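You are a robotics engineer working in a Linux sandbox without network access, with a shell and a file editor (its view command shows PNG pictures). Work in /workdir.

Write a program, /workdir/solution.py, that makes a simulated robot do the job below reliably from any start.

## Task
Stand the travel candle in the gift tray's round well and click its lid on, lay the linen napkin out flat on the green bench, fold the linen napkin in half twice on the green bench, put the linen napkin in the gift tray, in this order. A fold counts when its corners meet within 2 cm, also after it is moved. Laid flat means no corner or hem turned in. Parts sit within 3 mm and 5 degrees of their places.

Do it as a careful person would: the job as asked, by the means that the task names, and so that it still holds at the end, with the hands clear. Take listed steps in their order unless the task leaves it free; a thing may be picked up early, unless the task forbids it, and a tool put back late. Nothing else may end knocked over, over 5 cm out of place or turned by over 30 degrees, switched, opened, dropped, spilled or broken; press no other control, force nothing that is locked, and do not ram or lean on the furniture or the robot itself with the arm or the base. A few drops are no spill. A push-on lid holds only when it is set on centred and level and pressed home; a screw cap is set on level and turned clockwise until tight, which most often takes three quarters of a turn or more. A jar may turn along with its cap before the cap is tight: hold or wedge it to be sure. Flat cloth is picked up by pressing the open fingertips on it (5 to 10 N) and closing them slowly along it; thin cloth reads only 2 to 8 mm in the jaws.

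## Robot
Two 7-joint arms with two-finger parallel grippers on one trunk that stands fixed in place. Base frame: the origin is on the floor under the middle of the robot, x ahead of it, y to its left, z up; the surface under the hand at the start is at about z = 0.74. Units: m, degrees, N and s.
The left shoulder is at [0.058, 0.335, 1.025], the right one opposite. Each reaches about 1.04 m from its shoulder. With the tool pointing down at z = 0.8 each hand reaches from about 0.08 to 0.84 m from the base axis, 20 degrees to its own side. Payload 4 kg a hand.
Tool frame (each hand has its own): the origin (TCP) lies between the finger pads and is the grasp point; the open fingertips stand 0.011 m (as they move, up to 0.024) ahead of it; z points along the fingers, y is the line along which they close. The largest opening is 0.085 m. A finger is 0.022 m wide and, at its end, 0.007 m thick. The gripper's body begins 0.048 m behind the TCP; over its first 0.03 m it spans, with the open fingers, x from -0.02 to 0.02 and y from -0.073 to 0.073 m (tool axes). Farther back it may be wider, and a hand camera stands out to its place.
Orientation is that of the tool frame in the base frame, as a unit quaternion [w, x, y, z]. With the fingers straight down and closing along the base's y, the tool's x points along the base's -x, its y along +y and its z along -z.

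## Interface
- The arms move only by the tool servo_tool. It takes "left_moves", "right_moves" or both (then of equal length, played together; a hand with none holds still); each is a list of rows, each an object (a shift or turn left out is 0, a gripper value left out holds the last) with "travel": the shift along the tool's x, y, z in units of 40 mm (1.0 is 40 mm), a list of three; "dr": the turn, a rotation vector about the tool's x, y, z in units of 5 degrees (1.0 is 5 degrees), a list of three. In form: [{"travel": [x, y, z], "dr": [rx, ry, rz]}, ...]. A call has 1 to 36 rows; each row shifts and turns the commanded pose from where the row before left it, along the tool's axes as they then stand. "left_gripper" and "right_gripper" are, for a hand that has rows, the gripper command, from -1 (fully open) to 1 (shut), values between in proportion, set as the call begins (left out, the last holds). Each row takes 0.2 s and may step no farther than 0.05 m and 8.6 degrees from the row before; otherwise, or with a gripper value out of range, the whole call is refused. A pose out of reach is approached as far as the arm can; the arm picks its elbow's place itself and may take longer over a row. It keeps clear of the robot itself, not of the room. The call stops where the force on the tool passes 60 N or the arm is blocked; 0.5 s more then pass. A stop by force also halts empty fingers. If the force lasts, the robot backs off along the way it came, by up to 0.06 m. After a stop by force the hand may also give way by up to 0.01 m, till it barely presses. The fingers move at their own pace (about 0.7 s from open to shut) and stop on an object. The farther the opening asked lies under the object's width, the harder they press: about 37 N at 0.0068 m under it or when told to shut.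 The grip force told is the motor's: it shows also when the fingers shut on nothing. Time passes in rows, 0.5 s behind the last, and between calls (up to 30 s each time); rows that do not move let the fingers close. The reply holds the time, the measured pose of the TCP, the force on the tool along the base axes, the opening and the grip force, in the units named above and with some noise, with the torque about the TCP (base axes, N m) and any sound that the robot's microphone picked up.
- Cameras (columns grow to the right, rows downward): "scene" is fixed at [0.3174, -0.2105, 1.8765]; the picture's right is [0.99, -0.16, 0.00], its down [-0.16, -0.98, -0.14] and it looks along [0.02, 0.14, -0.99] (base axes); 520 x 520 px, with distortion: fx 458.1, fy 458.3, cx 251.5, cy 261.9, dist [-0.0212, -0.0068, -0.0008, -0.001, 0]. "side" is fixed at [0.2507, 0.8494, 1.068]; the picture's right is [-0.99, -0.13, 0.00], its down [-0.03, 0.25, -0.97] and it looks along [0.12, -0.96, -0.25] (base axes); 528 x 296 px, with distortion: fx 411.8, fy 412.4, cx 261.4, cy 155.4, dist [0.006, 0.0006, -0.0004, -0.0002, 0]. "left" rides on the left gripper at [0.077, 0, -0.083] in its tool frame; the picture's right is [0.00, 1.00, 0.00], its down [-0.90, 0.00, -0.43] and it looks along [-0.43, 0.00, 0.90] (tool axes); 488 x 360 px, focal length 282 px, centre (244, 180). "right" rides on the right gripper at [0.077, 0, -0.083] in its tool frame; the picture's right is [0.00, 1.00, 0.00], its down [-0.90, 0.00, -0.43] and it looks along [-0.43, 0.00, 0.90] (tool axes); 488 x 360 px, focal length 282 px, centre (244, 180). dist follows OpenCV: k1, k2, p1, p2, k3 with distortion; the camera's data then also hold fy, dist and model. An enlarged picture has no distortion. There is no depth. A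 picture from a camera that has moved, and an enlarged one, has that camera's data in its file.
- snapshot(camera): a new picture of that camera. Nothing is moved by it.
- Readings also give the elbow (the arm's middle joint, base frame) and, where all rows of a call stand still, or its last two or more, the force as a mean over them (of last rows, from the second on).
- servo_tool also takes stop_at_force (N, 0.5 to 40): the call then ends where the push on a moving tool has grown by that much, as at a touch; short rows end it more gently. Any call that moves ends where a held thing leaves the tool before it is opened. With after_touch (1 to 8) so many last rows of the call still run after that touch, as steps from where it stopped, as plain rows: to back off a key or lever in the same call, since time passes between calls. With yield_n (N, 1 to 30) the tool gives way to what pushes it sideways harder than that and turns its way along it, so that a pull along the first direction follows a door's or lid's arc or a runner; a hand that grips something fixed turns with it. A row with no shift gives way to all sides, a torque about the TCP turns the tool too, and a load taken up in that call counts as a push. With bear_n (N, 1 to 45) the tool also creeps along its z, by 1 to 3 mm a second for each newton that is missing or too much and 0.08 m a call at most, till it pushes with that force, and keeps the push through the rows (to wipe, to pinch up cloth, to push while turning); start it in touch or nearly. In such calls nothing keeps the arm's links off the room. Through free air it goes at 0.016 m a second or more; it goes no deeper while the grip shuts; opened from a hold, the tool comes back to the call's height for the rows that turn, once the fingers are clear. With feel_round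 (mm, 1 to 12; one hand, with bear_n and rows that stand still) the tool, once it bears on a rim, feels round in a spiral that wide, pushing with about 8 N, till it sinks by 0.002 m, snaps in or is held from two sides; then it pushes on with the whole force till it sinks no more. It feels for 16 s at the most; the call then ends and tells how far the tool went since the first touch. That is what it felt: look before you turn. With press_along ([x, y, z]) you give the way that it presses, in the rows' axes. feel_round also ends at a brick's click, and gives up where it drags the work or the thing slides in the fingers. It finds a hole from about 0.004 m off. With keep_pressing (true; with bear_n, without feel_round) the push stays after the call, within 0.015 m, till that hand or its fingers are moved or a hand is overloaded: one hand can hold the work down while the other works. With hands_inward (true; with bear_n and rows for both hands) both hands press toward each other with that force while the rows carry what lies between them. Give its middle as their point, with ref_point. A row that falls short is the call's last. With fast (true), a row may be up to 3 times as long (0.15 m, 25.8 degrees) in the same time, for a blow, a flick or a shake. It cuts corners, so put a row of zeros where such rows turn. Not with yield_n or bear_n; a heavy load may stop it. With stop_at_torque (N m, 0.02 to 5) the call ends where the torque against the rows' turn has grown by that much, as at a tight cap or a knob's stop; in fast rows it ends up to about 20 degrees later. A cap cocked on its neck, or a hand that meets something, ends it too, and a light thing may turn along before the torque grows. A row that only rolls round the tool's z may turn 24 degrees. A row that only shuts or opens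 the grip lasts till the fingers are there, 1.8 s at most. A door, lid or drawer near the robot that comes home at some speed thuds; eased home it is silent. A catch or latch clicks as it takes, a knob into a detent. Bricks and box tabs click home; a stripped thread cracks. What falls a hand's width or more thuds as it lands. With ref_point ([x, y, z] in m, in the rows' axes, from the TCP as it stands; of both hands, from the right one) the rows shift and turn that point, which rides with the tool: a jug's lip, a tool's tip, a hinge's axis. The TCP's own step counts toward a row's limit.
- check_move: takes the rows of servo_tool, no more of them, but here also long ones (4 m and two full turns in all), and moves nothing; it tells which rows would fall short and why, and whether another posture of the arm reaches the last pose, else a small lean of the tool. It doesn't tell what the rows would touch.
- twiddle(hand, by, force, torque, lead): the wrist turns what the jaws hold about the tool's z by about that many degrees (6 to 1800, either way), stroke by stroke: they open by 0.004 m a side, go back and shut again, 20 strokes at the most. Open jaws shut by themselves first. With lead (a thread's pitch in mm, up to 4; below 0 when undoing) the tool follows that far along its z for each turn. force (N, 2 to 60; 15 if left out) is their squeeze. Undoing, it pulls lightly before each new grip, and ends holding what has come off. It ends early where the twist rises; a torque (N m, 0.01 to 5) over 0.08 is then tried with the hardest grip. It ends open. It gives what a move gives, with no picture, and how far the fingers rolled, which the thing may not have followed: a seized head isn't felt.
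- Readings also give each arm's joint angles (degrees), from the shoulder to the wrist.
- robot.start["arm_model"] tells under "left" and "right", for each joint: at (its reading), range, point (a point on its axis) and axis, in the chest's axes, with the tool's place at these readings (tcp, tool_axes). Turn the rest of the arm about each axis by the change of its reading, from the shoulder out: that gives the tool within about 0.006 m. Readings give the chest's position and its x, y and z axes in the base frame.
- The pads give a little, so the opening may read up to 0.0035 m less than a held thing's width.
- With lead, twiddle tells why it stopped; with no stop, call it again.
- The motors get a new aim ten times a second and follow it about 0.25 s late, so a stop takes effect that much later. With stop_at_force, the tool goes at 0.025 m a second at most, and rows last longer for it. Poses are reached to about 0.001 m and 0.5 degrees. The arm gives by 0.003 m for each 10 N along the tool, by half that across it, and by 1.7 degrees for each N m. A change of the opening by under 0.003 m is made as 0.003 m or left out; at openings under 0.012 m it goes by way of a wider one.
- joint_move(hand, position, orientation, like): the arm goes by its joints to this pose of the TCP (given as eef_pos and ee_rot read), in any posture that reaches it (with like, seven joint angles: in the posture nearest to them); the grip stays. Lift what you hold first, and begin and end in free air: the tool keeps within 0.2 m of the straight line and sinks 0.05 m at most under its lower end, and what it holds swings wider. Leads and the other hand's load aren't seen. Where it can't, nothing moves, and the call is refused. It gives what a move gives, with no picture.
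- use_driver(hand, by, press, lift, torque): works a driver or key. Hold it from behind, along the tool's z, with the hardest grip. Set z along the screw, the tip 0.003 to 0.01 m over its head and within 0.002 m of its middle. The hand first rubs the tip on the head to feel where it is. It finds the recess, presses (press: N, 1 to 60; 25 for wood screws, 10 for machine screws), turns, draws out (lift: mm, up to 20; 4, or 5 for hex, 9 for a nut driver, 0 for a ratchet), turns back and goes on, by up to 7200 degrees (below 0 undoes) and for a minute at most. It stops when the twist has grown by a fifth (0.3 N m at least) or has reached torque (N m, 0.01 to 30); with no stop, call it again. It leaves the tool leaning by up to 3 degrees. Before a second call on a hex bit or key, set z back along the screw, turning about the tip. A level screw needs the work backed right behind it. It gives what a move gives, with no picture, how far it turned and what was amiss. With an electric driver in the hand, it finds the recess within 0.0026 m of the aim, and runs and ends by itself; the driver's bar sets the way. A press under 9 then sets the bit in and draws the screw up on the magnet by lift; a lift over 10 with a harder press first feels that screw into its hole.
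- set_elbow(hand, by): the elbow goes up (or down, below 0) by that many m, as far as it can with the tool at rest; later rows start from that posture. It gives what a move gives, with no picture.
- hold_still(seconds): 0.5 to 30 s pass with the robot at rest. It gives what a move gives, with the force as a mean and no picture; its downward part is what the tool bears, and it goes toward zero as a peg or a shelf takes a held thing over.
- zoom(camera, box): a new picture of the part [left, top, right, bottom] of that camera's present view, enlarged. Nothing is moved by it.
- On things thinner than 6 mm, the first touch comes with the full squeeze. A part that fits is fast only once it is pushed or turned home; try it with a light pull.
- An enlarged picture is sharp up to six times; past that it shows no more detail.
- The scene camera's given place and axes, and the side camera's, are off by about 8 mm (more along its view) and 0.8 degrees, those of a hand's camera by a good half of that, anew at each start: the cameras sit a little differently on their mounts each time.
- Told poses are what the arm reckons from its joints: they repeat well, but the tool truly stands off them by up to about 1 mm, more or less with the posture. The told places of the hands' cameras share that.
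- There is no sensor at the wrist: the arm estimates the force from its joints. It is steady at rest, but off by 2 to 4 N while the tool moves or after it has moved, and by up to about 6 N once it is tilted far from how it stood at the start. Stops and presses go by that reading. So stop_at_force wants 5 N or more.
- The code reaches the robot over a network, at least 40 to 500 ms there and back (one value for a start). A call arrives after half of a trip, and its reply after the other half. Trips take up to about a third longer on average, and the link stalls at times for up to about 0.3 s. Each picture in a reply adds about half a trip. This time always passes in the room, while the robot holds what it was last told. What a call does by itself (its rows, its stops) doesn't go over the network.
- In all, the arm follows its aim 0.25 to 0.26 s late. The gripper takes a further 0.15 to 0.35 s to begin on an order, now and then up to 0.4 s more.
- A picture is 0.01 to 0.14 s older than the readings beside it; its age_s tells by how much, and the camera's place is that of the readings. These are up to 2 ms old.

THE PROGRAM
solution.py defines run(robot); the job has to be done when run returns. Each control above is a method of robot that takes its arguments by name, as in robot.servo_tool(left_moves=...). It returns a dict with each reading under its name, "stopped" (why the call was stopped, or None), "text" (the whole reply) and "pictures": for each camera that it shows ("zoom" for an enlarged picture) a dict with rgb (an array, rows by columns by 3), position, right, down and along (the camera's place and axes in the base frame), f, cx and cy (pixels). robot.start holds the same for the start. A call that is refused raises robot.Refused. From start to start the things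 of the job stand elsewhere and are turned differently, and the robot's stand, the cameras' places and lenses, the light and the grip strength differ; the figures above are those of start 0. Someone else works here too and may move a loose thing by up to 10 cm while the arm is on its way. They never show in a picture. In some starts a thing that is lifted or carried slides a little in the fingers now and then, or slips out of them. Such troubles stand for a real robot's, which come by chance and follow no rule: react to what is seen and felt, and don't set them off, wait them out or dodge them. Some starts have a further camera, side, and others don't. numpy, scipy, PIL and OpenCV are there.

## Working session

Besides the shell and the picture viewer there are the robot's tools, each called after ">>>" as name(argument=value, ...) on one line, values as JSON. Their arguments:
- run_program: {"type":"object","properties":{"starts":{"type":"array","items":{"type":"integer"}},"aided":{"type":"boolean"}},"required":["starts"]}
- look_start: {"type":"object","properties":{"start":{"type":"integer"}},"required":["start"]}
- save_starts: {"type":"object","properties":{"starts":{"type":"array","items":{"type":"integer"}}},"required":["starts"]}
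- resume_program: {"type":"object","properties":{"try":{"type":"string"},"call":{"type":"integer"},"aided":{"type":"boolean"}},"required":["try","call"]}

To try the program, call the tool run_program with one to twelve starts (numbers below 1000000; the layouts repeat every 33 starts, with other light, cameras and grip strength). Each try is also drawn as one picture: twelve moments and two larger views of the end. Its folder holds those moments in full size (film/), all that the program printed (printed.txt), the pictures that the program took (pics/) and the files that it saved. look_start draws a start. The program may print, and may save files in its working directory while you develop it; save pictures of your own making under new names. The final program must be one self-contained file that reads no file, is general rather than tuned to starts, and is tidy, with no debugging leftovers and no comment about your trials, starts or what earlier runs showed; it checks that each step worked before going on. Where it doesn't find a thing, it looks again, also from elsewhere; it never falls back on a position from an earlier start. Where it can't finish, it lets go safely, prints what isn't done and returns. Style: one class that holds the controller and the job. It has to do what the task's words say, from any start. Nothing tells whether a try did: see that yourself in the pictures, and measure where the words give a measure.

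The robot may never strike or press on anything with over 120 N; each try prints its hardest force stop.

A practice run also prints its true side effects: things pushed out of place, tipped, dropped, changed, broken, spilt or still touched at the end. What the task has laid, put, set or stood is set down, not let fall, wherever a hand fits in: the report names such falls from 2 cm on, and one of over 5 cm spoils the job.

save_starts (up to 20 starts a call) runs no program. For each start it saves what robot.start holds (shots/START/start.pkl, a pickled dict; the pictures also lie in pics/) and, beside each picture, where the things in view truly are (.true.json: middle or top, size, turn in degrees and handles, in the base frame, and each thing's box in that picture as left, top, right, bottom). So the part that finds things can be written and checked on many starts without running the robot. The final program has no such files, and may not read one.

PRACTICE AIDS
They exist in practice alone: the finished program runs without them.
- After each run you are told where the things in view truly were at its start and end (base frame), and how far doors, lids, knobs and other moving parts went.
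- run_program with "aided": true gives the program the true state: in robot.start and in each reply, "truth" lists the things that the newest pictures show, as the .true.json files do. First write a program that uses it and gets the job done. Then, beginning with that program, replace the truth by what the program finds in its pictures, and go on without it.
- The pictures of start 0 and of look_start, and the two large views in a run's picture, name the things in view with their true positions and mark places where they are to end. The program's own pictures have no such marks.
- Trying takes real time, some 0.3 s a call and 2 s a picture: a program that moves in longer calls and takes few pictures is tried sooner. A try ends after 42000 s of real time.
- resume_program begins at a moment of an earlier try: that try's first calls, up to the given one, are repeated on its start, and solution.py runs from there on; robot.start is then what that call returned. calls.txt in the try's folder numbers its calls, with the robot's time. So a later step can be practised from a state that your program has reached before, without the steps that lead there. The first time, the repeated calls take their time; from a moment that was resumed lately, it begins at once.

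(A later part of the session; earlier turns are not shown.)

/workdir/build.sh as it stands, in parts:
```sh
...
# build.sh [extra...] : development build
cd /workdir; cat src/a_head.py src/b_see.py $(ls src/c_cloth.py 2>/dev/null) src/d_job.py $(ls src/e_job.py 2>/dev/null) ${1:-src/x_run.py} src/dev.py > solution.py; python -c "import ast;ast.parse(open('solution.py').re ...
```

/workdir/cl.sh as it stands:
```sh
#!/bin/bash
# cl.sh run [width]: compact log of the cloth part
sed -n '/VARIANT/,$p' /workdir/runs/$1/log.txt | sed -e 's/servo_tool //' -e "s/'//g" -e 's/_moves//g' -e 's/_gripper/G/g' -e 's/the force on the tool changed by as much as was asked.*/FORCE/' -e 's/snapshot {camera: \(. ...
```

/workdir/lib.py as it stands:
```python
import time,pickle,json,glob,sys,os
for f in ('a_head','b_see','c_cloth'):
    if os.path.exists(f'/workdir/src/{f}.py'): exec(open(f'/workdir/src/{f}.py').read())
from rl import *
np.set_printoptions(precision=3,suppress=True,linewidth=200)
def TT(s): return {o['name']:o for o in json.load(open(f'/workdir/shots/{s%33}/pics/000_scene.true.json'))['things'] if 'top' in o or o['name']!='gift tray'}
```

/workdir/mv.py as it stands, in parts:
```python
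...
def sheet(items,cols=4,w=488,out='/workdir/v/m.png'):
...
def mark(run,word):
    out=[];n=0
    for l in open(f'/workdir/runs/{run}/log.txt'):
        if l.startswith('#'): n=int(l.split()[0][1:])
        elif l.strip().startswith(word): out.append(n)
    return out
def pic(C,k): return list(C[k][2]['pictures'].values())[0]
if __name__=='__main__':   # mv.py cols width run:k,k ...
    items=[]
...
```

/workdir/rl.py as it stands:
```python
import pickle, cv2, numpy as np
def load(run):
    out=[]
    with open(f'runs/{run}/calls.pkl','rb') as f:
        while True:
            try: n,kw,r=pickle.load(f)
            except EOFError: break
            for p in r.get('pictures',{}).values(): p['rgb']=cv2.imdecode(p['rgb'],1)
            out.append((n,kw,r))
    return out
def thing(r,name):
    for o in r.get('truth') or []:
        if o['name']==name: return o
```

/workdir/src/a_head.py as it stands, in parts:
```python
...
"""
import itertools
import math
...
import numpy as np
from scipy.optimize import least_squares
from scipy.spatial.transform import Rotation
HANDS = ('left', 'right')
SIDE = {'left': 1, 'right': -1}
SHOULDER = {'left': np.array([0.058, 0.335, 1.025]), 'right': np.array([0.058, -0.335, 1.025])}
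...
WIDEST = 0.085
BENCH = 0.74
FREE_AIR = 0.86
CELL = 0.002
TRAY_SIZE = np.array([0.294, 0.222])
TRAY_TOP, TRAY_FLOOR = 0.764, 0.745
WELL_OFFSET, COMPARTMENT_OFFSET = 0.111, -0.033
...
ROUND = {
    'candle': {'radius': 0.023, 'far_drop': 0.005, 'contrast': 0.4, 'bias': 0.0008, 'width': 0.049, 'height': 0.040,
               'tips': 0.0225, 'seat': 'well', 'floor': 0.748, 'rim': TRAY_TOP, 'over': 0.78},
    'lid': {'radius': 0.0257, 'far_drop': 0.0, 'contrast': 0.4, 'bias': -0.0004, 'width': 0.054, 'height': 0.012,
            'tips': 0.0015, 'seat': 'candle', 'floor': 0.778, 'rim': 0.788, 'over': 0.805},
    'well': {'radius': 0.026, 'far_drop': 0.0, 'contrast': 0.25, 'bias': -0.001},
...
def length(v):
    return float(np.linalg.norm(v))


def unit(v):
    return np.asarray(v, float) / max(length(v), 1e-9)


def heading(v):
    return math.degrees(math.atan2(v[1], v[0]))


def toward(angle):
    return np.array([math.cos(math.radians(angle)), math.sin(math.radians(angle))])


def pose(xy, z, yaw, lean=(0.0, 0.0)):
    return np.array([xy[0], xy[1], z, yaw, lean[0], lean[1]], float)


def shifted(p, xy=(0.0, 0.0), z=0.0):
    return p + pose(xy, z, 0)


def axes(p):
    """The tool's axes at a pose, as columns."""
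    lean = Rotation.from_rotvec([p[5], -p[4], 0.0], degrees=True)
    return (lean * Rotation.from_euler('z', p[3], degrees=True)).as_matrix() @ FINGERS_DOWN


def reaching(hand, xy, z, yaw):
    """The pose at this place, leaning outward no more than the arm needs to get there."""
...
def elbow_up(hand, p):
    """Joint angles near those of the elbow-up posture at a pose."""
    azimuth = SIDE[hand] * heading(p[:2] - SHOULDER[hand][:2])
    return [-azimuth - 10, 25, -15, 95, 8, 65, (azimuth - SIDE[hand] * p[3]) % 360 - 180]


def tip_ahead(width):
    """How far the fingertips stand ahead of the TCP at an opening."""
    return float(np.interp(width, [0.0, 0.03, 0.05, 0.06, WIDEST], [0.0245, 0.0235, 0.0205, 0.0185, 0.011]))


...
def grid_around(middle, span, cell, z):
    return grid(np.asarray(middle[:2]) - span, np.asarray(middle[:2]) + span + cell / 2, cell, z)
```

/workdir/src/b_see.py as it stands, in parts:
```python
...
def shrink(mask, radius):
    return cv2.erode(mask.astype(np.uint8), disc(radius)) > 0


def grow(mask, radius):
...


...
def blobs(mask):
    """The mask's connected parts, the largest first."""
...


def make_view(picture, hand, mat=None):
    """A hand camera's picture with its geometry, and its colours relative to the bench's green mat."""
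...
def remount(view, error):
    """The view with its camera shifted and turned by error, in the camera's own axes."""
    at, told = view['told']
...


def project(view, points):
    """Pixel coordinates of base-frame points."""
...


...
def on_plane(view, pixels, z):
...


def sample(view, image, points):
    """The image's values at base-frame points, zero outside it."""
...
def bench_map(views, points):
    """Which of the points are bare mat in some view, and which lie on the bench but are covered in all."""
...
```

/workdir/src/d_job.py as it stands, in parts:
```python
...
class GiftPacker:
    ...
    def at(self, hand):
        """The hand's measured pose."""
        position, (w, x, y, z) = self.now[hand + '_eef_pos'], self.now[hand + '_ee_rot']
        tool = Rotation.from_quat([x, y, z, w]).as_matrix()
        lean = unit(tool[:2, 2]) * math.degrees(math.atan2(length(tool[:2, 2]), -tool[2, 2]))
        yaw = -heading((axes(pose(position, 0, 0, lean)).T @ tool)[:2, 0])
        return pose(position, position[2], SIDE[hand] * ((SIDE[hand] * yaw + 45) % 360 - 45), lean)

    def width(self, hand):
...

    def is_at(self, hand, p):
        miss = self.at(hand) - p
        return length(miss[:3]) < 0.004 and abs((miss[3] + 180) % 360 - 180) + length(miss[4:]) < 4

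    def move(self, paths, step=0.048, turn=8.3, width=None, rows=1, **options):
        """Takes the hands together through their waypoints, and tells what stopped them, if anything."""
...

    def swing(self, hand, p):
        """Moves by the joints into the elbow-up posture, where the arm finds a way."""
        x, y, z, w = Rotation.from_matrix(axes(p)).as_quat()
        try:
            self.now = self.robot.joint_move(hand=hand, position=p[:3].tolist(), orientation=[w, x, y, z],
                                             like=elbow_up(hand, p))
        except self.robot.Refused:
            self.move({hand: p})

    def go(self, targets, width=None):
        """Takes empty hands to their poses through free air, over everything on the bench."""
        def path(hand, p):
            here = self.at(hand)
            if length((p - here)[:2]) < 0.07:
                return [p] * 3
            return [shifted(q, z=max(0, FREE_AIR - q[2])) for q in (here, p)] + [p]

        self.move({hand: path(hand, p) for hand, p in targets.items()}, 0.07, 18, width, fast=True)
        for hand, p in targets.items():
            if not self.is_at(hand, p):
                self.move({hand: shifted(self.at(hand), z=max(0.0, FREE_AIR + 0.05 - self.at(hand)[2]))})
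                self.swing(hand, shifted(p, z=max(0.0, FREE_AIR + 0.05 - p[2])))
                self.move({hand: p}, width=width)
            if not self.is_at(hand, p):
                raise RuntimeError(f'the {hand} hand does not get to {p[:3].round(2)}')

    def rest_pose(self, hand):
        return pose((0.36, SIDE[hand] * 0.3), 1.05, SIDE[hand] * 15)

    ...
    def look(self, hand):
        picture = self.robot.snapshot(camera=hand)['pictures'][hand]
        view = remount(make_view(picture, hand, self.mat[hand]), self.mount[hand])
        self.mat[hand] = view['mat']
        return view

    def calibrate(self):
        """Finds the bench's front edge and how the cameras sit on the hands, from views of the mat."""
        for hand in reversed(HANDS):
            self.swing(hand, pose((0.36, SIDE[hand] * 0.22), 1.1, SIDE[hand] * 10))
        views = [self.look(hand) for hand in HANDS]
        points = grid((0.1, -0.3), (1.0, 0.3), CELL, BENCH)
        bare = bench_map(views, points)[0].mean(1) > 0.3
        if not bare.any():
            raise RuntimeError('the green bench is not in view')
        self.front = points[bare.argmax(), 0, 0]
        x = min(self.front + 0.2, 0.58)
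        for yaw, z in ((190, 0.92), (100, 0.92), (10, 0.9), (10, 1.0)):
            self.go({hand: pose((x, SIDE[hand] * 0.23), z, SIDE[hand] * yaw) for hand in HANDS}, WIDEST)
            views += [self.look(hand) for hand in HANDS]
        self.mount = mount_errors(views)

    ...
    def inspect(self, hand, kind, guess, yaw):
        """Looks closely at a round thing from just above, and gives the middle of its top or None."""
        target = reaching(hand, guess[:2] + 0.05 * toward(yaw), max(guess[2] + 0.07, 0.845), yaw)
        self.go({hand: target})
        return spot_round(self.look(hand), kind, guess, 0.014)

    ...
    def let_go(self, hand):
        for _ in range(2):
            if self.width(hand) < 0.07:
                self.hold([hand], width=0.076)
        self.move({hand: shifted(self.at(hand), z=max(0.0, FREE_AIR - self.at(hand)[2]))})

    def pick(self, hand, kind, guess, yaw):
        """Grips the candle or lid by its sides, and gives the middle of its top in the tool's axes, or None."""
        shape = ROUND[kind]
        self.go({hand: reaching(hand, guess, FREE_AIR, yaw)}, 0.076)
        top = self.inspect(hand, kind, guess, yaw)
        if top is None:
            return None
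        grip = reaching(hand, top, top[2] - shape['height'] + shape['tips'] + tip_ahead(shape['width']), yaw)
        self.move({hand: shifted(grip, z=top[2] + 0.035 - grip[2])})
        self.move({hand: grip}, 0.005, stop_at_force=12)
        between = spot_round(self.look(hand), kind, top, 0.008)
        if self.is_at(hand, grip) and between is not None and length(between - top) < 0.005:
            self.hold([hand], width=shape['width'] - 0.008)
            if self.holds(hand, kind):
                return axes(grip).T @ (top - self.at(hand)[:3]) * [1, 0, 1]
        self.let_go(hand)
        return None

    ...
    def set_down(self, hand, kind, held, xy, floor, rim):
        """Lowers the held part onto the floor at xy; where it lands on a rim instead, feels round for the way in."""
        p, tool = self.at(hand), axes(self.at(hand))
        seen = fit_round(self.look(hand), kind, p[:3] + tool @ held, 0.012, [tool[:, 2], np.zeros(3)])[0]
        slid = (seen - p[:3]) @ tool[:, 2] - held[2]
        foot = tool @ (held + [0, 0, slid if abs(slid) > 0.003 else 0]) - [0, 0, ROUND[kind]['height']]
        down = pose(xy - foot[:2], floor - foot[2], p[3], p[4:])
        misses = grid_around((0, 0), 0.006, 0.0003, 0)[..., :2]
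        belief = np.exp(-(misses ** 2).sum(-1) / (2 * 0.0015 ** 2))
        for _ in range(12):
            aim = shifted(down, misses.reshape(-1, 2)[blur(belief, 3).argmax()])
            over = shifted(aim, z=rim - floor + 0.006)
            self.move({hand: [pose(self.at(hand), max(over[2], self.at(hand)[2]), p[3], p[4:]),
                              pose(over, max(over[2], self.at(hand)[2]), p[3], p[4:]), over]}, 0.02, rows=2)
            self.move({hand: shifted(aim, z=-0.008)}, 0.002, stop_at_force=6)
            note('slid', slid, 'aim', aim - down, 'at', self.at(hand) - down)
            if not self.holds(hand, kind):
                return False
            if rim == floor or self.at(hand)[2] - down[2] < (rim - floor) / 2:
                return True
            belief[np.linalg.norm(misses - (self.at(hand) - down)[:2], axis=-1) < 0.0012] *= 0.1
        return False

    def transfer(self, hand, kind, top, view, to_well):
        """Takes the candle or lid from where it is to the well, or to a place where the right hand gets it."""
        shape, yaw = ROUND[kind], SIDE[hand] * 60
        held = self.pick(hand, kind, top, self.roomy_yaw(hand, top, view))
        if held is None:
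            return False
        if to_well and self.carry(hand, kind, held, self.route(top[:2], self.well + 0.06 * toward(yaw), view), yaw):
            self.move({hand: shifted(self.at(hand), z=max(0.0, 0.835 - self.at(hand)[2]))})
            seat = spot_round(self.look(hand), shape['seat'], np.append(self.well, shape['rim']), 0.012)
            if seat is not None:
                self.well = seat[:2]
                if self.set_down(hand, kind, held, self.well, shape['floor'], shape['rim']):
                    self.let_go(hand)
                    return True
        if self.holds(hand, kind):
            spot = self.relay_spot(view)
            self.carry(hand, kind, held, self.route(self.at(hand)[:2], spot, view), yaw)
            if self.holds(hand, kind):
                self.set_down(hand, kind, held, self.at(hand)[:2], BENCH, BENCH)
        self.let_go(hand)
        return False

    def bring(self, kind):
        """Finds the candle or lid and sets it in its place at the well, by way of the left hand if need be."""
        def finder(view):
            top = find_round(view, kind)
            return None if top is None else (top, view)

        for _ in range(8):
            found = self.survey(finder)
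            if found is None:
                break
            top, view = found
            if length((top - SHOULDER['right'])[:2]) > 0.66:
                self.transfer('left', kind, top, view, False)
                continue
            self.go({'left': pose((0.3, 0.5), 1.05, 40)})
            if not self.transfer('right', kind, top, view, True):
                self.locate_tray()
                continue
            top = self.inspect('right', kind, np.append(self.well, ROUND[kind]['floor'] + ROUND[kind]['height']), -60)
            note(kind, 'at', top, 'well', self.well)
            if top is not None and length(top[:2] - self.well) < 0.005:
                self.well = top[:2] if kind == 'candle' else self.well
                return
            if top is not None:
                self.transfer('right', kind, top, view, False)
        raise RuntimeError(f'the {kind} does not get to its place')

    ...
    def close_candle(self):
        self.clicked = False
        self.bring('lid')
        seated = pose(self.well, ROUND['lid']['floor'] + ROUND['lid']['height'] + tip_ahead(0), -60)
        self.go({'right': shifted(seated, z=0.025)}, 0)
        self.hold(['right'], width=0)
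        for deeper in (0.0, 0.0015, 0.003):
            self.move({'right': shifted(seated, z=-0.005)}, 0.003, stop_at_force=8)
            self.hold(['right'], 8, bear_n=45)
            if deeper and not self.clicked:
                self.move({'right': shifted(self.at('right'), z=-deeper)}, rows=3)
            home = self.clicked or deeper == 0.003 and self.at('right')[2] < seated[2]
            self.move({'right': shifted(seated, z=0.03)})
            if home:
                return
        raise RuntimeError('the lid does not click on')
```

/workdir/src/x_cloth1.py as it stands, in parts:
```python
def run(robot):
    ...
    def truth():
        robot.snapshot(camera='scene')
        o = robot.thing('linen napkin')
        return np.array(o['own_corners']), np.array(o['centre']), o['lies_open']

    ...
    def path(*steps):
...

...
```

```bash
cd /workdir && cat > /tmp/h.py <<'E'
import sys; sys.path.insert(0,'/workdir')
from lib import *
C=load('007_start46')
m=C[0][2]['arm_model']
print(m['right'])
for k,(n,kw,r) in enumerate(C[:76]):
    if 'right_joint angles' in r and (n=='joint_move' and kw['hand']=='right' or 'right_moves' in kw): print(k,n[:5],r['right_eef_pos'],r['right_joint angles'],r['right_elbow'])
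E
python /tmp/h.py
```

```text
{'at': [-24.97, 29.42, -56.09, 90.31, 25.23, 73.73, 145.14], 'range': [[-175.0, 175.0], [-126.0, 126.0], [-175.0, 175.0], [2.0, 145.0], [-175.0, 175.0], [-117.0, 117.0], [-175.0, 175.0]], 'point': [[0.06, -0.33, -0.1284], [0.0577, -0.3349, 0.0], [0.1487, -0.3843, 0.1833], [0.2397, -0.4227, 0.3691], [0.4014, -0.3033, 0.3136], [0.4848, -0.2451, 0.2841], [0.4851, -0.245, 0.1166]], 'axis': [[0.0, 0.0, 1.0], [0.4221, 0.9065, 0.0], [-0.4452, 0.2073, -0.8711], [-0.4198, 0.811, 0.4076], [-0.7885, -0.5482, 0.2787], [-0.5713, 0.8207, -0.002], [-0.0024, 0.0008, 1.0]], 'slides': [False, False, False, False, False, False, False], 'tcp': [0.4855, -0.2452, -0.0254], 'tool_axes': [[-1.0, 0.0003, -0.0024], [0.0003, 1.0, -0.0008], [0.0024, -0.0008, -1.0]]}
1 joint [0.3595, -0.22, 1.1001] [-12.0, 2.2, -33.0, 94.7, 1.1, 83.5, 148.9] [0.071, -0.339, 1.4448]
5 servo [0.4592, -0.2302, 0.9211] [56.0, 31.9, 62.6, 105.7, -32.0, 62.3, 8.3] [0.1939, -0.1471, 1.3791]
8 servo [0.4578, -0.2307, 0.9202] [8.0, 22.0, -8.1, 104.5, 4.2, 53.5, 62.5] [0.2162, -0.3129, 1.4151]
11 servo [0.4584, -0.2296, 0.8994] [-30.2, 47.9, -75.9, 104.3, 49.6, 70.0, 108.7] [0.321, -0.494, 1.3119]
14 servo [0.4571, -0.2297, 1.0008] [-33.3, 40.8, -83.4, 94.2, 40.8, 82.4, 115.4] [0.28, -0.4879, 1.347]
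17 servo [0.3073, -0.1999, 1.099] [-53.4, 23.8, -109.9, 99.7, 22.8, 88.9, 106.2] [0.147, -0.4701, 1.4121]
20 servo [0.449, -0.4156, 1.1004] [-59.6, 27.6, -76.1, 81.5, 26.6, 91.4, 75.9] [0.147, -0.499, 1.4]
22 servo [0.3071, -0.1998, 1.0995] [-53.0, 24.4, -109.9, 99.6, 22.9, 89.3, 105.9] [0.15, -0.4731, 1.4111]
25 servo [0.3306, -0.0156, 0.8599] [12.8, 41.3, -56.4, 106.8, 41.6, 55.3, 72.1] [0.329, -0.277, 1.3439]
26 servo [0.3779, -0.0298, 0.8502] [8.7, 44.5, -55.7, 103.4, 43.9, 56.6, 77.0] [0.3489, -0.294, 1.329]
28 servo [0.3314, -0.0156, 0.815] [15.5, 45.3, -52.0, 109.5, 47.3, 49.5, 67.1] [0.3467, -0.258, 1.3241]
29 servo [0.3291, -0.0156, 0.7824] [18.2, 48.2, -48.3, 110.8, 51.3, 45.7, 64.1] [0.3569, -0.2401, 1.3091]
31 servo [0.3293, -0.0159, 0.7828] [18.1, 48.1, -48.3, 110.9, 51.3, 45.7, 64.0] [0.3568, -0.2409, 1.3091]
32 servo [0.3671, -0.4898, 0.823] [-62.3, 36.0, -49.1, 122.3, 43.8, 40.6, 103.4] [0.167, -0.5489, 1.3681]
33 servo [0.3675, -0.489, 0.8353] [-63.9, 35.0, -51.2, 121.3, 41.3, 42.7, 105.6] [0.157, -0.5461, 1.372]
36 servo [0.3357, -0.4341, 0.8128] [-56.2, 32.8, -47.8, 131.8, 46.5, 33.6, 92.3] [0.1779, -0.5199, 1.381]
37 servo [0.3358, -0.4345, 0.7909] [-51.9, 35.2, -42.3, 132.8, 51.9, 29.8, 87.4] [0.2019, -0.523, 1.3709]
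38 servo [0.3358, -0.4345, 0.7909] [-51.9, 35.2, -42.3, 132.8, 51.9, 29.8, 87.4] [0.2019, -0.523, 1.3709]
39 servo [0.336, -0.4347, 0.8605] [-64.4, 27.3, -57.5, 128.2, 35.8, 42.0, 101.9] [0.1339, -0.503, 1.4011]
40 servo [0.3613, -0.4785, 0.8572] [-66.4, 32.3, -55.4, 121.2, 37.5, 45.8, 107.5] [0.1411, -0.5352, 1.383]
42 servo [0.3082, -0.1984, 1.0987] [-77.1, 8.1, -111.9, 99.4, 7.8, 83.7, 129.0] [0.058, -0.3849, 1.4419]
45 servo [0.3868, 0.2266, 0.8587] [-105.3, -62.3, -129.0, 50.8, -44.0, 82.4, 123.0] [0.1439, 0.0359, 1.2162]
46 servo [0.4373, 0.2094, 0.8458] [-110.6, -64.3, -129.1, 48.3, -44.9, 81.9, 126.2] [0.1799, 0.0321, 1.2032]
48 servo [0.3892, 0.2264, 0.7879] [-104.6, -67.1, -129.9, 55.2, -47.2, 74.7, 125.6] [0.1432, 0.051, 1.1839]
49 servo [0.3874, 0.2267, 0.7606] [-104.6, -69.3, -130.4, 55.7, -48.2, 72.7, 125.7] [0.144, 0.0569, 1.1689]
51 servo [0.3875, 0.2268, 0.7611] [-104.5, -69.2, -130.4, 55.8, -48.2, 72.7, 125.7] [0.1439, 0.0561, 1.1701]
52 servo [0.3665, -0.4478, 0.827] [-175.4, -28.5, -141.3, 125.0, -29.3, 35.8, 174.9] [0.2618, -0.297, 1.3931]
53 servo [0.3504, 0.0011, 0.7946] [-109.6, -43.0, -142.3, 105.0, -35.7, 45.3, 106.2] [0.141, -0.052, 1.3299]
55 servo [0.3499, 0.002, 0.7666] [-110.9, -45.9, -144.4, 105.8, -38.6, 41.9, 108.3] [0.1529, -0.039, 1.3151]
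56 servo [0.35, 0.0025, 0.761] [-111.1, -46.4, -144.9, 106.1, -39.4, 40.9, 108.9] [0.1548, -0.0369, 1.3119]
57 servo [0.3499, 0.0024, 0.761] [-111.1, -46.4, -144.9, 106.1, -39.4, 40.9, 108.9] [0.1548, -0.0369, 1.3119]
58 servo [0.3497, 0.0014, 0.8603] [-105.5, -37.0, -136.3, 102.0, -30.8, 54.1, 102.1] [0.1131, -0.0778, 1.358]
59 servo [0.3093, -0.1997, 1.0999] [-103.3, 4.5, -131.0, 99.5, 3.2, 83.5, 136.8] [0.0378, -0.354, 1.445]
62 servo [0.4443, -0.4181, 1.1016] [-147.4, -22.1, -108.3, 82.5, -21.0, 90.0, 127.8] [0.1909, -0.23, 1.4119]
64 servo [0.3104, -0.2013, 1.0993] [-103.9, 4.5, -131.3, 99.6, 3.4, 83.4, 137.0] [0.038, -0.353, 1.445]
67 servo [0.3486, 0.0002, 0.8604] [-108.2, -35.3, -140.9, 102.6, -27.5, 52.1, 139.5] [0.1211, -0.0909, 1.366]
68 servo [0.3968, -0.0164, 0.8444] [-115.7, -39.0, -142.0, 99.1, -29.4, 52.5, 146.0] [0.161, -0.081, 1.3489]
70 servo [0.3506, -0.0005, 0.7875] [-111.8, -42.3, -146.0, 106.6, -34.4, 41.4, 145.2] [0.15, -0.0581, 1.3341]
71 servo [0.3502, -0.0007, 0.7611] [-113.4, -45.0, -148.2, 107.4, -37.1, 38.0, 147.7] [0.1631, -0.0479, 1.3199]
73 servo [0.3502, -0.0007, 0.7612] [-113.4, -45.0, -148.2, 107.5, -37.1, 38.0, 147.7] [0.1631, -0.0479, 1.3199]
74 servo [0.3674, -0.4455, 0.8278] [-175.3, -28.2, -141.7, 125.1, -29.1, 35.6, 174.5] [0.2599, -0.2968, 1.394]
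75 servo [0.4652, 0.0002, 0.795] [-121.9, -50.2, -142.5, 87.8, -34.6, 54.5, 110.4] [0.218, -0.0451, 1.291]
```

```bash
cd /workdir && for s in 34 38 39 47 49 52 55 56 59 61; do echo -n "$s: "; ./cl.sh 007_start$s 60 | grep -E "snap [lr]|EMPTY|corner|second" | awk '{printf "%s%s ", $1, ($2=="snap"?$3:"")}'; echo; done; ./cl.sh 007_start49 200
```

```text
34: #103l #105l #107l corner #113l #116r #117l second EMPTY 
38: #86l #88l #90l corner #96l #99r #100l second EMPTY 
39: #90l #92l #94l corner #100l #103r #104l second 
47: #88l #90l #92l corner EMPTY 
49: #109l #111l #113l corner #122l #125r #126l second #134l #139l #140r 
52: #86l #88l #90l corner EMPTY 
55: #90l #92l #94l corner #100l #103r #104l second #112l #117l #118r 
56: #86l #88l #90l corner #99l #102r #103l second EMPTY 
59: #98l #100l #102l corner #108l 
61: #110l #112l #114l corner 
    VARIANT bear False fold_h 0.13
#105 snap s 2 nap [[0.622,0.193,0.748],[0.639,0.092,0.741],[0.672,0.086,0.741],[0.794,0.272,0.741]] open 0.22 top 0.811
#106 {R: 5,fast: True,RG: -1.0} real 5 t=163.1 | r [0.3598,-0.3002,1.0012] F[-0.2,-1.2,1.4] w0.0851 g0.2
#107 joint_move {hand: R,position: [0.4,-0.3,1.0],} real 15 t=169.7 | r [0.4001,-0.3001,1.0] F[-0.1,-4.0,0.2] w0.0851 g0.0
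#108 joint_move {hand: L,position: [0.641,0.162,0.99],} real 21 t=178.0 | l [0.6408,0.1619,0.9896] F[-0.3,1.5,-1.9] w0.0851 g0.0
#109 snap l 2
#110 {L: 2,fast: True} real 3 t=179.7 | l [0.641,0.0425,0.9704] F[-1.3,2.0,-1.8] w0.0851 g0.0
#111 snap l 2
#112 {L: 4,fast: True} real 5 t=182.5 | l [0.6415,0.2796,0.9692] F[-0.3,2.0,-1.1] w0.0851 g0.1
#113 snap l 1
    corner 3 [0.794,0.272,0.741] closing [0.0783,0.7231]
#114 {L: 4,fast: True,LG: 0.294} real 7 t=184.9 | l [0.7829,0.2565,0.7795] F[0.8,0.5,1.5] w0.0299 g0.1
#115 {L: 3} real 8 t=186.3 | l [0.7809,0.2569,0.903] F[0.1,-0.5,-1.8] w0.0297 g0.1
#116 joint_move {hand: L,position: [0.779,0.257,0.91],} real 7 t=189.1 | l [0.7794,0.2564,0.9095] F[-0.2,1.0,-2.2] w0.0297 g0.0
#117 {L: 3,LG: 0.294} real 4 t=190.6 | l [0.7793,0.2571,0.7733] F[-0.3,2.8,-0.8] w0.0297 g0.0
#118 {L: 1} real 6 t=191.6 | l [0.7807,0.2572,0.7661] F[1.2,0.2,4.2] w0.0299 g0.5
#119 {L: 1,LG: 1.0} real 56 t=197.5 | l [0.7808,0.2559,0.7663] F[-1.4,2.1,4.7] w0.0024 g4.2
#120 {L: 16} real 51 t=202.3 | l [0.3674,-0.049,1.2118] F[-0.4,1.7,-1.1] w0.0024 g3.7
#121 snap s 5 nap [[0.309,-0.053,0.891],[0.352,-0.029,0.769],[0.332,-0.098,0.913],[0.371,-0.045,1.184]] open 0.13 top 1.2
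#122 snap l 6
#123 {L: 16} real 48 t=208.0 | l [0.7181,0.2444,0.7963] F[-0.6,1.2,-0.7] w0.0024 g3.7
#124 {R: 6,fast: True,RG: -1.0} real 25 t=210.8 | r [0.4435,0.065,1.0608] F[-2.1,-2.6,-0.5] w0.0851 g0.0
#125 snap r 3
#126 snap l 6
#127 snap s 5 nap [[0.476,0.096,0.753],[0.422,0.028,0.741],[0.568,0.035,0.77],[0.721,0.249,0.768]] open 0.32 top 0.785
    second 2 [0.568,0.035,0.77] [-0.4786,0.8781]
#128 {R: 5,fast: True,RG: 0.294} real 22 t=214.7 | r [0.5577,0.0553,0.7711] F[0.5,-2.5,0.2] w0.0297 g0.1
#129 {R: 1} real 10 t=215.8 | r [0.5585,0.0536,0.7655] F[-0.5,-0.5,4.4] w0.0299 g1.1
#130 {R: 1,RG: 1.0} real 68 t=221.7 | r [0.5595,0.0525,0.766] F[-1.9,-2.1,6.2] w0.0029 g5.4
#131 {L: 18,R: 18} real 51 t=226.8 | l [0.3561,0.119,1.1018] F[1.1,-2.7,-0.6] w0.0024 g3.6 | r [0.3571,-0.1213,1.1001] F[-3.0,0.9,-1.8] w0.0015 g32.8
#132 {L: 26,R: 26,stop_at_force: 5} real 29 t=229.8 | l [0.3559,0.135,1.1036] F[1.2,-4.4,-1.5] w0.0015 g32.7 | r [0.3561,-0.1358,1.1033] F[-1.6,1.9,-0.2] w0.0015 g32.9 || stopped in row 11 (L hand): F
    half 0.1354
#133 snap s 6 nap [[0.351,-0.076,1.009],[0.308,-0.072,0.871],[0.397,0.065,0.834],[0.352,0.127,1.064]] open 0.12 top 1.099
#134 snap l 5
#135 {L: 15,R: 15} real 43 t=234.7 | l [0.7455,0.1305,0.7757] F[-1.9,-3.7,4.3] w0.0015 g32.9 | r [0.7443,-0.1377,0.7696] F[-2.3,1.8,1.4] w0.0015 g32.9
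#136 {L: 1,R: 1,LG: 0.059,RG: 0.059} real 33 t=237.9 | l [0.7458,0.1292,0.7767] F[0.4,1.9,-0.7] w0.0396 g0.2 | r [0.744,-0.1399,0.7689] F[-2.2,-2.2,-0.4] w0.0396 g0.0
#137 {L: 1,R: 1} real 10 t=239.1 | l [0.7548,0.134,0.7984] F[0.8,1.2,-0.6] w0.0396 g0.2 | r [0.7541,-0.1403,0.7993] F[0.4,-2.1,-1.9] w0.0396 g0.0
#138 {L: 5,R: 5,fast: True,LG: -1.0,RG: -1.0} real 6 t=241.1 | l [0.5952,0.1314,1.0309] F[1.0,-0.1,-2.0] w0.0847 g0.1 | r [0.5952,-0.1298,1.0289] F[-1.3,-3.0,-3.2] w0.0847 g0.1
#139 snap l 1
#140 snap r 2
#141 snap s 2 nap [[0.686,-0.082,0.741],[0.54,-0.097,0.742],[0.547,0.106,0.741],[0.795,0.004,0.764]] open 0.56 top 0.774
    sides [0.1407,0.1468,0.2031,0.2691] 0.56
#142 {L: 4,R: 4,fast: True,LG: 0.294,RG: 0.294} real 7 t=244.6 | l [0.5541,0.0881,0.7713] F[1.1,0.6,-0.8] w0.0304 g0.1 | r [0.5585,-0.0846,0.7724] F[-3.3,-2.7,0.5] w0.0304 g0.0
#143 {L: 1,R: 1} real 5 t=245.7 | l [0.556,0.0878,0.7649] F[0.2,0.9,6.2] w0.0308 g0.3 | r [0.5604,-0.0849,0.7647] F[0.4,-2.3,4.0] w0.0304 g0.5
#144 {L: 1,R: 1,LG: 1.0,RG: 1.0} real 65 t=251.5 | l [0.5559,0.0874,0.7654] F[0.4,1.4,4.7] w0.0 g26.7 | r [0.561,-0.0849,0.7655] F[-1.1,-2.3,5.6] w0.0009 g1.1
```

```bash
cd /workdir && python mv.py 4 380 007_start34:103,116 007_start38:86,99 007_start39:90,103 007_start49:109,125,139,140 007_start55:90,103,117,118 007_start56:86,102
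```

```text
(no output)
```

View /workdir/v/m.png

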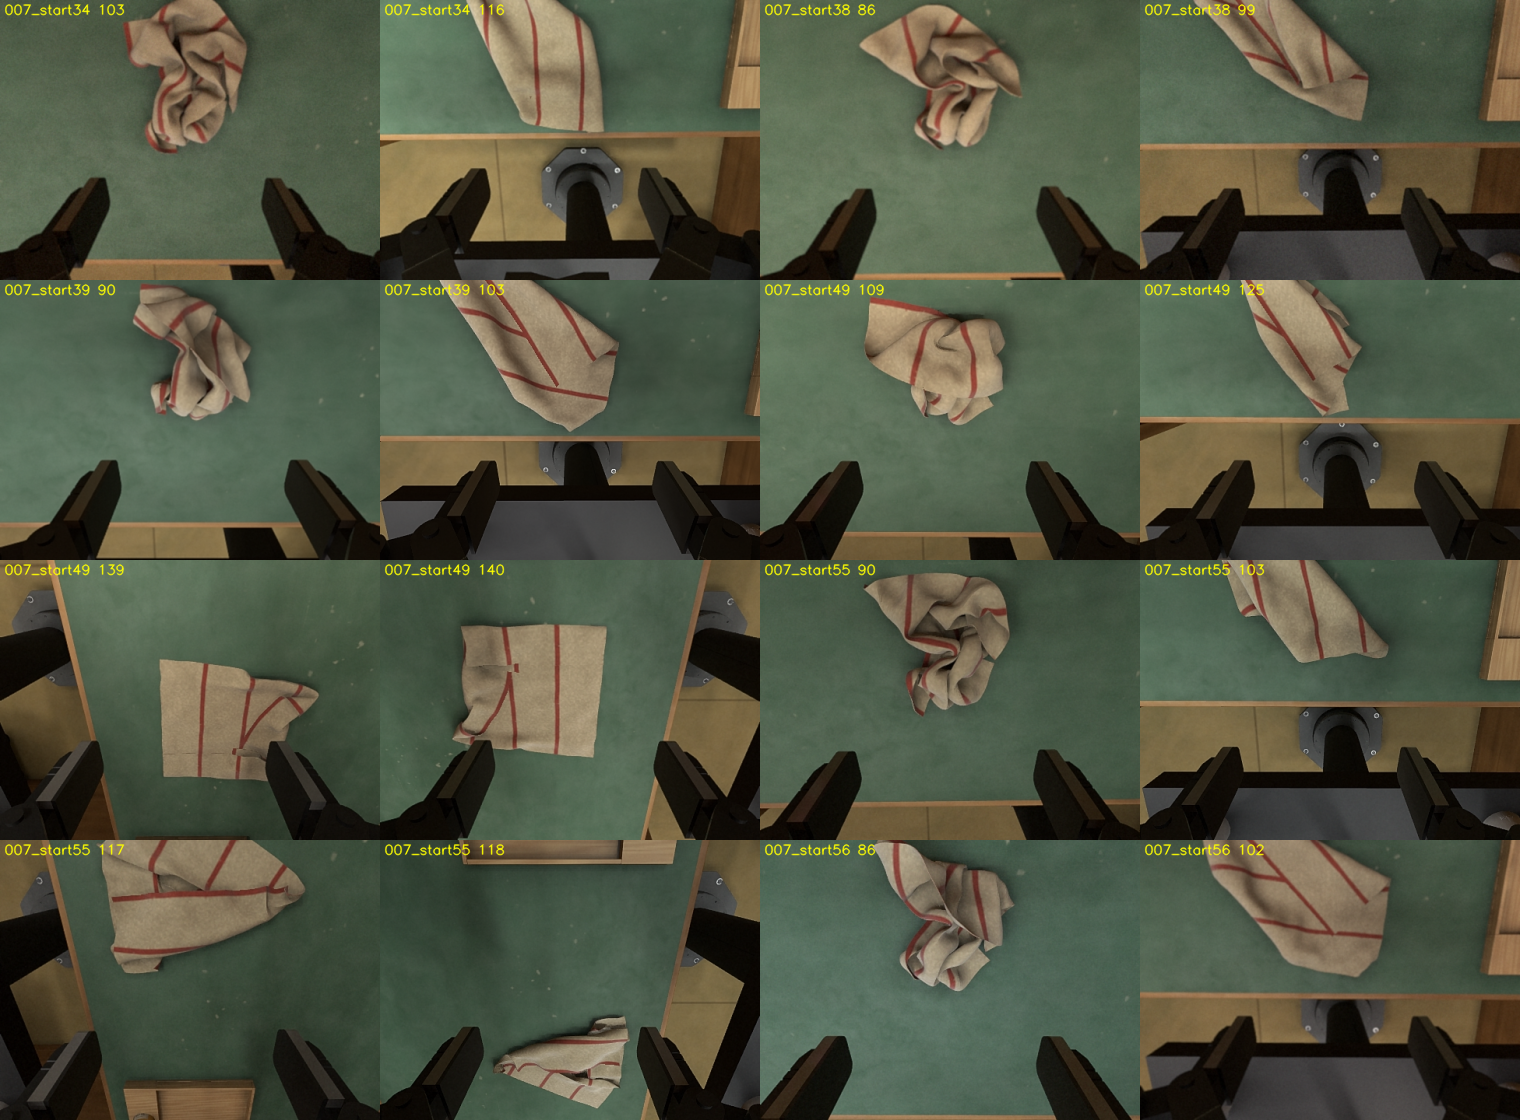

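```bash
cd /workdir && cat > /tmp/h.py <<'E'
import sys; sys.path.insert(0,'/workdir')
from lib import *
from mv import *
items=[]
for s,k in ((34,116),(38,99),(39,103),(49,125),(55,103),(56,102)):
    C=load(f'007_start{s}')
    T=np.array(thing(C[k+2][2],'linen napkin')['own_corners'])
    for kk,h in ((k,'right'),(k+1,'left')):
        p=pic(C,kk); v=make_view(p,h); im=p['rgb'].copy()
        for i,c in enumerate(T):
            u=project(v,c); cv2.circle(im,tuple(map(int,u)),4,(0,0,255),1); cv2.putText(im,f'{i} {c[2]-.74:.3f}',(int(u[0])+5,int(u[1])),0,.4,(255,255,255),1)
        items.append((f'{s} {kk}',im[:230] if h=='right' else im[:230]))
sheet(items[::2],3,600)
E
python /tmp/h.py
```

```text
(no output)
```

View /workdir/v/m.png

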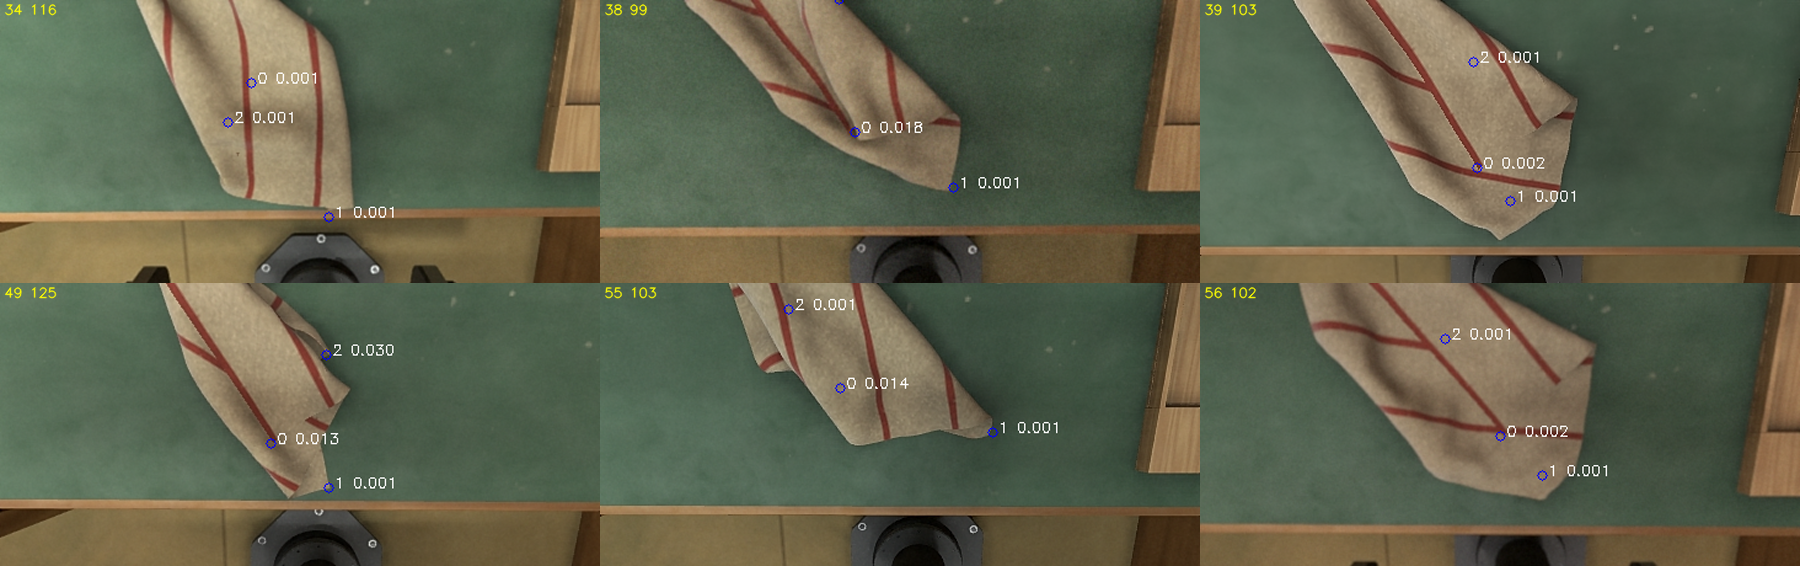

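```bash
cd /workdir && python - <<'E'
import re
s=open('src/d_job.py').read()
s=s.replace('''        return pose(position, position[2], SIDE[hand] * ((SIDE[hand] * yaw + 45) % 360 - 45), lean)
''','''        wound = heading(position - SHOULDER[hand]) + SIDE[hand] * (180 - self.now[hand + '_joint angles'][6])
        return pose(position, position[2], wound + wrap(yaw - wound), lean)
''')
s=s.replace("abs((miss[3] + 180) % 360 - 180)","abs(wrap(miss[3]))")
a=s.index('    def swing('); b=s.index('    def rest_pose')
s=s[:a]+'''    def go(self, targets, width=None):
        """Takes empty hands to their poses; a long way leads through free air and into the elbow-up posture."""
        far = [h for h, p in targets.items() if length((p - self.at(h))[:2]) > 0.07 or abs((p - self.at(h))[3]) > 30]
        low = [h for h in far if self.at(h)[2] < FREE_AIR - 0.01]
        if low:
            self.move({hand: lifted(self.at(hand)) for hand in low})
        for hand in far:
            p = lifted(targets[hand])
            x, y, z, w = Rotation.from_matrix(axes(p)).as_quat()
            with contextlib.suppress(self.robot.Refused):
                self.now = self.robot.joint_move(hand=hand, position=p[:3].tolist(), orientation=[w, x, y, z],
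                                                 like=elbow_up(hand, p))
        if not all(self.is_at(h, p) and (width is None or abs(self.width(h) - width) < 0.003) for h, p in targets.items()):
            self.move({h: [lifted(p) if h in far else p, p] for h, p in targets.items()}, width=width)
        for hand, p in targets.items():
            if not self.is_at(hand, p):
                raise RuntimeError(f'the {hand} hand does not get to {p[:3].round(2)}')

'''+s[b:]
s=s.replace('''        for hand in reversed(HANDS):
            self.swing(hand, pose((0.36, SIDE[hand] * 0.22), 1.1, SIDE[hand] * 10))
''','''        self.go({hand: pose((0.36, SIDE[hand] * 0.22), 1.1, SIDE[hand] * 10) for hand in reversed(HANDS)}, WIDEST)
''')
s=s.replace("slid if abs(slid) > 0.003 else 0","slid if 0.0045 < abs(slid) < 0.011 else 0")
s=s.replace("self.move({hand: shifted(self.at(hand), z=max(0.0, FREE_AIR - self.at(hand)[2]))})","self.move({hand: lifted(self.at(hand))})")
s=s.replace("        self.go({hand: reaching(hand, guess, FREE_AIR, yaw)}, 0.076)\n","")
s=s.replace("self.go({hand: target})\n        return spot_round","self.go({hand: target}, 0.076)\n        return spot_round")
s=s.replace("shape, yaw = ROUND[kind], SIDE[hand] * 60","shape, yaw = ROUND[kind], SIDE[hand] * 70")
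s=s.replace("ROUND[kind]['height']), -60)","ROUND[kind]['height']), -70)").replace("tip_ahead(0), -60)","tip_ahead(0), -70)")
open('src/d_job.py','w').write(s)
s=open('src/a_head.py').read()
s=s.replace("import itertools","import contextlib\nimport itertools").replace("FREE_AIR = 0.86","FREE_AIR = 0.89")
s=s.replace('''def toward(angle):''','''def wrap(angle):
    return (angle + 180) % 360 - 180


def toward(angle):''')
s=s.replace('''def axes(p):''','''def lifted(p):
    return shifted(p, z=max(0.0, FREE_AIR - p[2]))


def axes(p):''')
s=s.replace("(azimuth - SIDE[hand] * p[3]) % 360 - 180]","wrap(azimuth - SIDE[hand] * p[3] + 180)]")
s=s.replace("CELL = 0.002\n","CELL = 0.002\nNAPKIN = 0.30\n")
open('src/a_head.py','w').write(s)
E
cat > src/c_cloth.py <<'E'
# ---------------------------------------------------------------------- finding the napkin

def cross(a, b):
    return a[..., 0] * b[..., 1] - a[..., 1] * b[..., 0]


def trace(mask, points):
    """A mask's outline, counterclockwise, with a point every millimetre."""
    cells = max(cv2.findContours(mask.astype(np.uint8), cv2.RETR_EXTERNAL, cv2.CHAIN_APPROX_NONE)[0], key=len)[:, 0]
    line = gaussian_filter1d(points[cells[:, 1], cells[:, 0], :2], 1.2, axis=0, mode='wrap')
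    line = line if cross(line, np.roll(line, -1, 0)).sum() > 0 else line[::-1]
    line = np.vstack([line, line[0]])
    run = np.append(0, np.cumsum(np.linalg.norm(np.diff(line, axis=0), axis=1)))
    return np.column_stack([np.interp(np.arange(0, run[-1], 0.001), run, c) for c in line.T])


def find_napkin(views, middle, span=0.4, cell=0.0015):
    """The napkin's outline on the bench and whether the views show all of it, or None."""
    points = grid_around(middle, span, cell, BENCH + 0.002)
    bare, covered = bench_map(views, points)
    linen = np.any([sample(v, v['clear'] & (v['warm'] > 0.2) & (np.abs(v['blue'] - 0.02) < 0.08), points) > 0.5
                    for v in views], 0)
    red = np.any([sample(v, v['clear'] & (v['warm'] > 0.9), points) > 0.5 for v in views], 0)
    parts = [b for b in blobs(shrink(covered, 4)) if (b & linen).sum() > max(0.4 * b.sum(), 0.004 / cell ** 2)
             and (b & red).sum() > 0.01 * b.sum()]
    if not parts:
        return None
    mask = grow(parts[0], 9) & covered
    return trace(mask, points), bare[grow(mask, 3) & ~mask].mean() > 0.97


def vertices(outline, reach=30):
    """The outline's jutting points: index, place, inward direction, angle, and how blunt or bent each is."""
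    back, ahead = np.roll(outline, reach, 0) - outline, np.roll(outline, -reach, 0) - outline
    angles = np.degrees(np.arctan2(cross(ahead, back), (ahead * back).sum(1))) % 360
    found = []
    for k in np.flatnonzero((angles < 150) & (angles == minimum_filter1d(angles, reach, mode='wrap'))):
        sides = [np.take(outline, k + way * np.arange(6, reach + 6), 0, mode='wrap') for way in (1, -1)]
        middles, ways = [s.mean(0) for s in sides], [unit(s[-10:].mean(0) - s[:10].mean(0)) for s in sides]
        tip = middles[0] + ways[0] * cross(middles[1] - middles[0], ways[1]) / max(cross(*ways), 0.2)
        bent = max(np.abs(cross(s - m, w)).max() for s, m, w in zip(sides, middles, ways))
        blunt = np.linalg.norm(outline - tip, axis=1).min()
        found.append({'index': k, 'at': tip if blunt < 0.006 else outline[k], 'inward': unit(ways[0] + ways[1]),
                      'angle': heading([ways[0] @ ways[1], cross(*ways)]) % 360, 'flaw': blunt + 2 * bent})
    return found


def squareness(vertex):
    """From 0 to 1, how much a vertex of the outline looks like one of the napkin's own corners."""
    return 1 / (1 + ((vertex['angle'] - 90) / 15) ** 2 + (vertex['flaw'] / 0.007) ** 2)


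def best_pair(outline):
    """The two vertices that most likely are neighbouring corners, in counterclockwise order, and their score."""
    def score(pair):
        a, b = pair
        span, way = length(b['at'] - a['at']), unit(b['at'] - a['at'])
        between = np.take(outline, a['index'] + np.arange((b['index'] - a['index']) % len(outline)), 0, mode='wrap')
        straight = 1 / (1 + (np.abs(cross(between - a['at'], way)).max() / 0.015) ** 2)
        fitting = 1 / (1 + ((span - NAPKIN) / 0.02) ** 2)
        return squareness(a) + squareness(b) + straight * (0.4 + fitting) + 2 * min(span, NAPKIN) - 3 * (span < 0.15)

    pair = max(itertools.permutations(vertices(outline), 2), key=score, default=None)
    return pair, score(pair) if pair else 0


def frame(outline):
    """The corners of the smallest rectangle round the outline, counterclockwise from the near left one."""
    box = cv2.boxPoints(cv2.minAreaRect((outline * 1000).astype(np.float32))).astype(float) / 1000
    return np.array(sorted(box, key=lambda c: (heading(c - box.mean(0)) - 90) % 360))


def hollow(outline):
    """How far the outline stays behind the rectangle round it, at the worst place."""
    box = frame(outline)
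    rim = np.linspace(box, np.roll(box, -1, 0), 40).reshape(-1, 1, 2)
    return np.linalg.norm(rim - outline, axis=2).min(1).max()


E
sed -i 's/^from scipy.optimize/from scipy.ndimage import gaussian_filter1d, minimum_filter1d\nfrom scipy.optimize/' src/a_head.py
cat > cv.py <<'E'
from lib import *
from mv import sheet,pic,mark
import ast
def mounts(run):
    t=open(f'/workdir/runs/{run}/log.txt').read()
    a=t.index('mount '); b=t.index('front',a)
    return eval(t[a+6:b],{'array':np.array})
def views_of(run,C,ks):
    M=mounts(run); mats={}
    for n,kw,r in C:
        if n=='snapshot' and kw['camera'] in HANDS and kw['camera'] not in mats: mats[kw['camera']]=make_view(r['pictures'][kw['camera']],kw['camera'])['mat']
    out=[]
    for k in ks:
        h=C[k][1]['camera']; p=pic(C,k); v=remount(make_view(p,h,mats[h]),M[h]); v['rgb']=p['rgb']; out.append(v)
    return out
def topview(views,mid,span=0.22,cell=0.001,z=0.742):
    pts=grid_around(mid,span,cell,z); acc=0;w=0
    for v in views:
        d=pts-v['at']; wt=sample(v,v['clear'],pts)*(-d[...,2]/np.linalg.norm(d,axis=-1))**120+1e-30*sample(v,np.ones(v['clear'].shape),pts)
        acc=acc+sample(v,v['rgb'],pts)*wt[...,None]; w=w+wt
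    im=(acc/(w[...,None]+1e-40))[::-1,::-1]; im=np.clip(im*200/np.percentile(im,99),0,255).astype(np.uint8).copy()
    return im,lambda p:(int(round((mid[1]+span-p[1])/cell)),int(round((mid[0]+span-p[0])/cell)))
def draw(run,C,ks,span=0.22,cell=0.001,marks=True):
    views=views_of(run,C,ks); T=None
    for k in ks:
        T=thing(C[k][2],'linen napkin') or T
    mid=np.array(T['centre'][:2]) if T else np.mean([on_plane(v,v['centre'],0.74)[:2] for v in views],0)
    f=find_napkin(views,mid)
    if f: mid=(f[0].min(0)+f[0].max(0))/2
    im,px=topview(views,mid,span,cell); tag=''
    if f and marks:
        o,whole=f
        for p in o[::4]: cv2.circle(im,px(p),0,(0,255,255) if whole else (255,0,255),-1)
        for v in vertices(o): cv2.putText(im,f"{v['angle']:.0f}/{squareness(v):.1f}"[:].replace('/0.','/.'),px(v['at']-0.015*v['inward']+[0,.02]),0,.35,(255,255,255),1)
        pr,sc=best_pair(o)
        if pr: cv2.line(im,px(pr[0]['at']),px(pr[1]['at']),(255,255,0),1)
        b=frame(o); tag=f' s{sc:.1f} {length(b[1]-b[0]):.3f}x{length(b[2]-b[1]):.3f} h{hollow(o)*1000:.0f}'
    if T:
        for i,c in enumerate(T['own_corners']): cv2.circle(im,px(c),3,(0,0,255),1); cv2.putText(im,str(i),(px(c)[0]+4,px(c)[1]+4),0,.4,(0,0,255),1)
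    return (f'{run.split("start")[1]}#{ks[0]}'+tag,im)
if __name__=='__main__':
    items=[]
    for a in sys.argv[3:]:
        run,ks=a.split(':'); C=load(run)
        for g in ks.split('/'): items.append(draw(run,C,list(map(int,g.split(',')))))
    sheet(items,int(sys.argv[1]),int(sys.argv[2]))
E
time python cv.py 4 380 007_start34:103,105,107 007_start38:86,88,90 007_start39:90,92,94 007_start47:88,90,92 007_start49:109,111,113/139,140/125 007_start52:86,88,90 007_start55:90,92,94/117,118 007_start59:98,100,102 007_start61:110,112,114
```

```text
real	0m9.966s
user	0m8.998s
sys	0m0.697s
```

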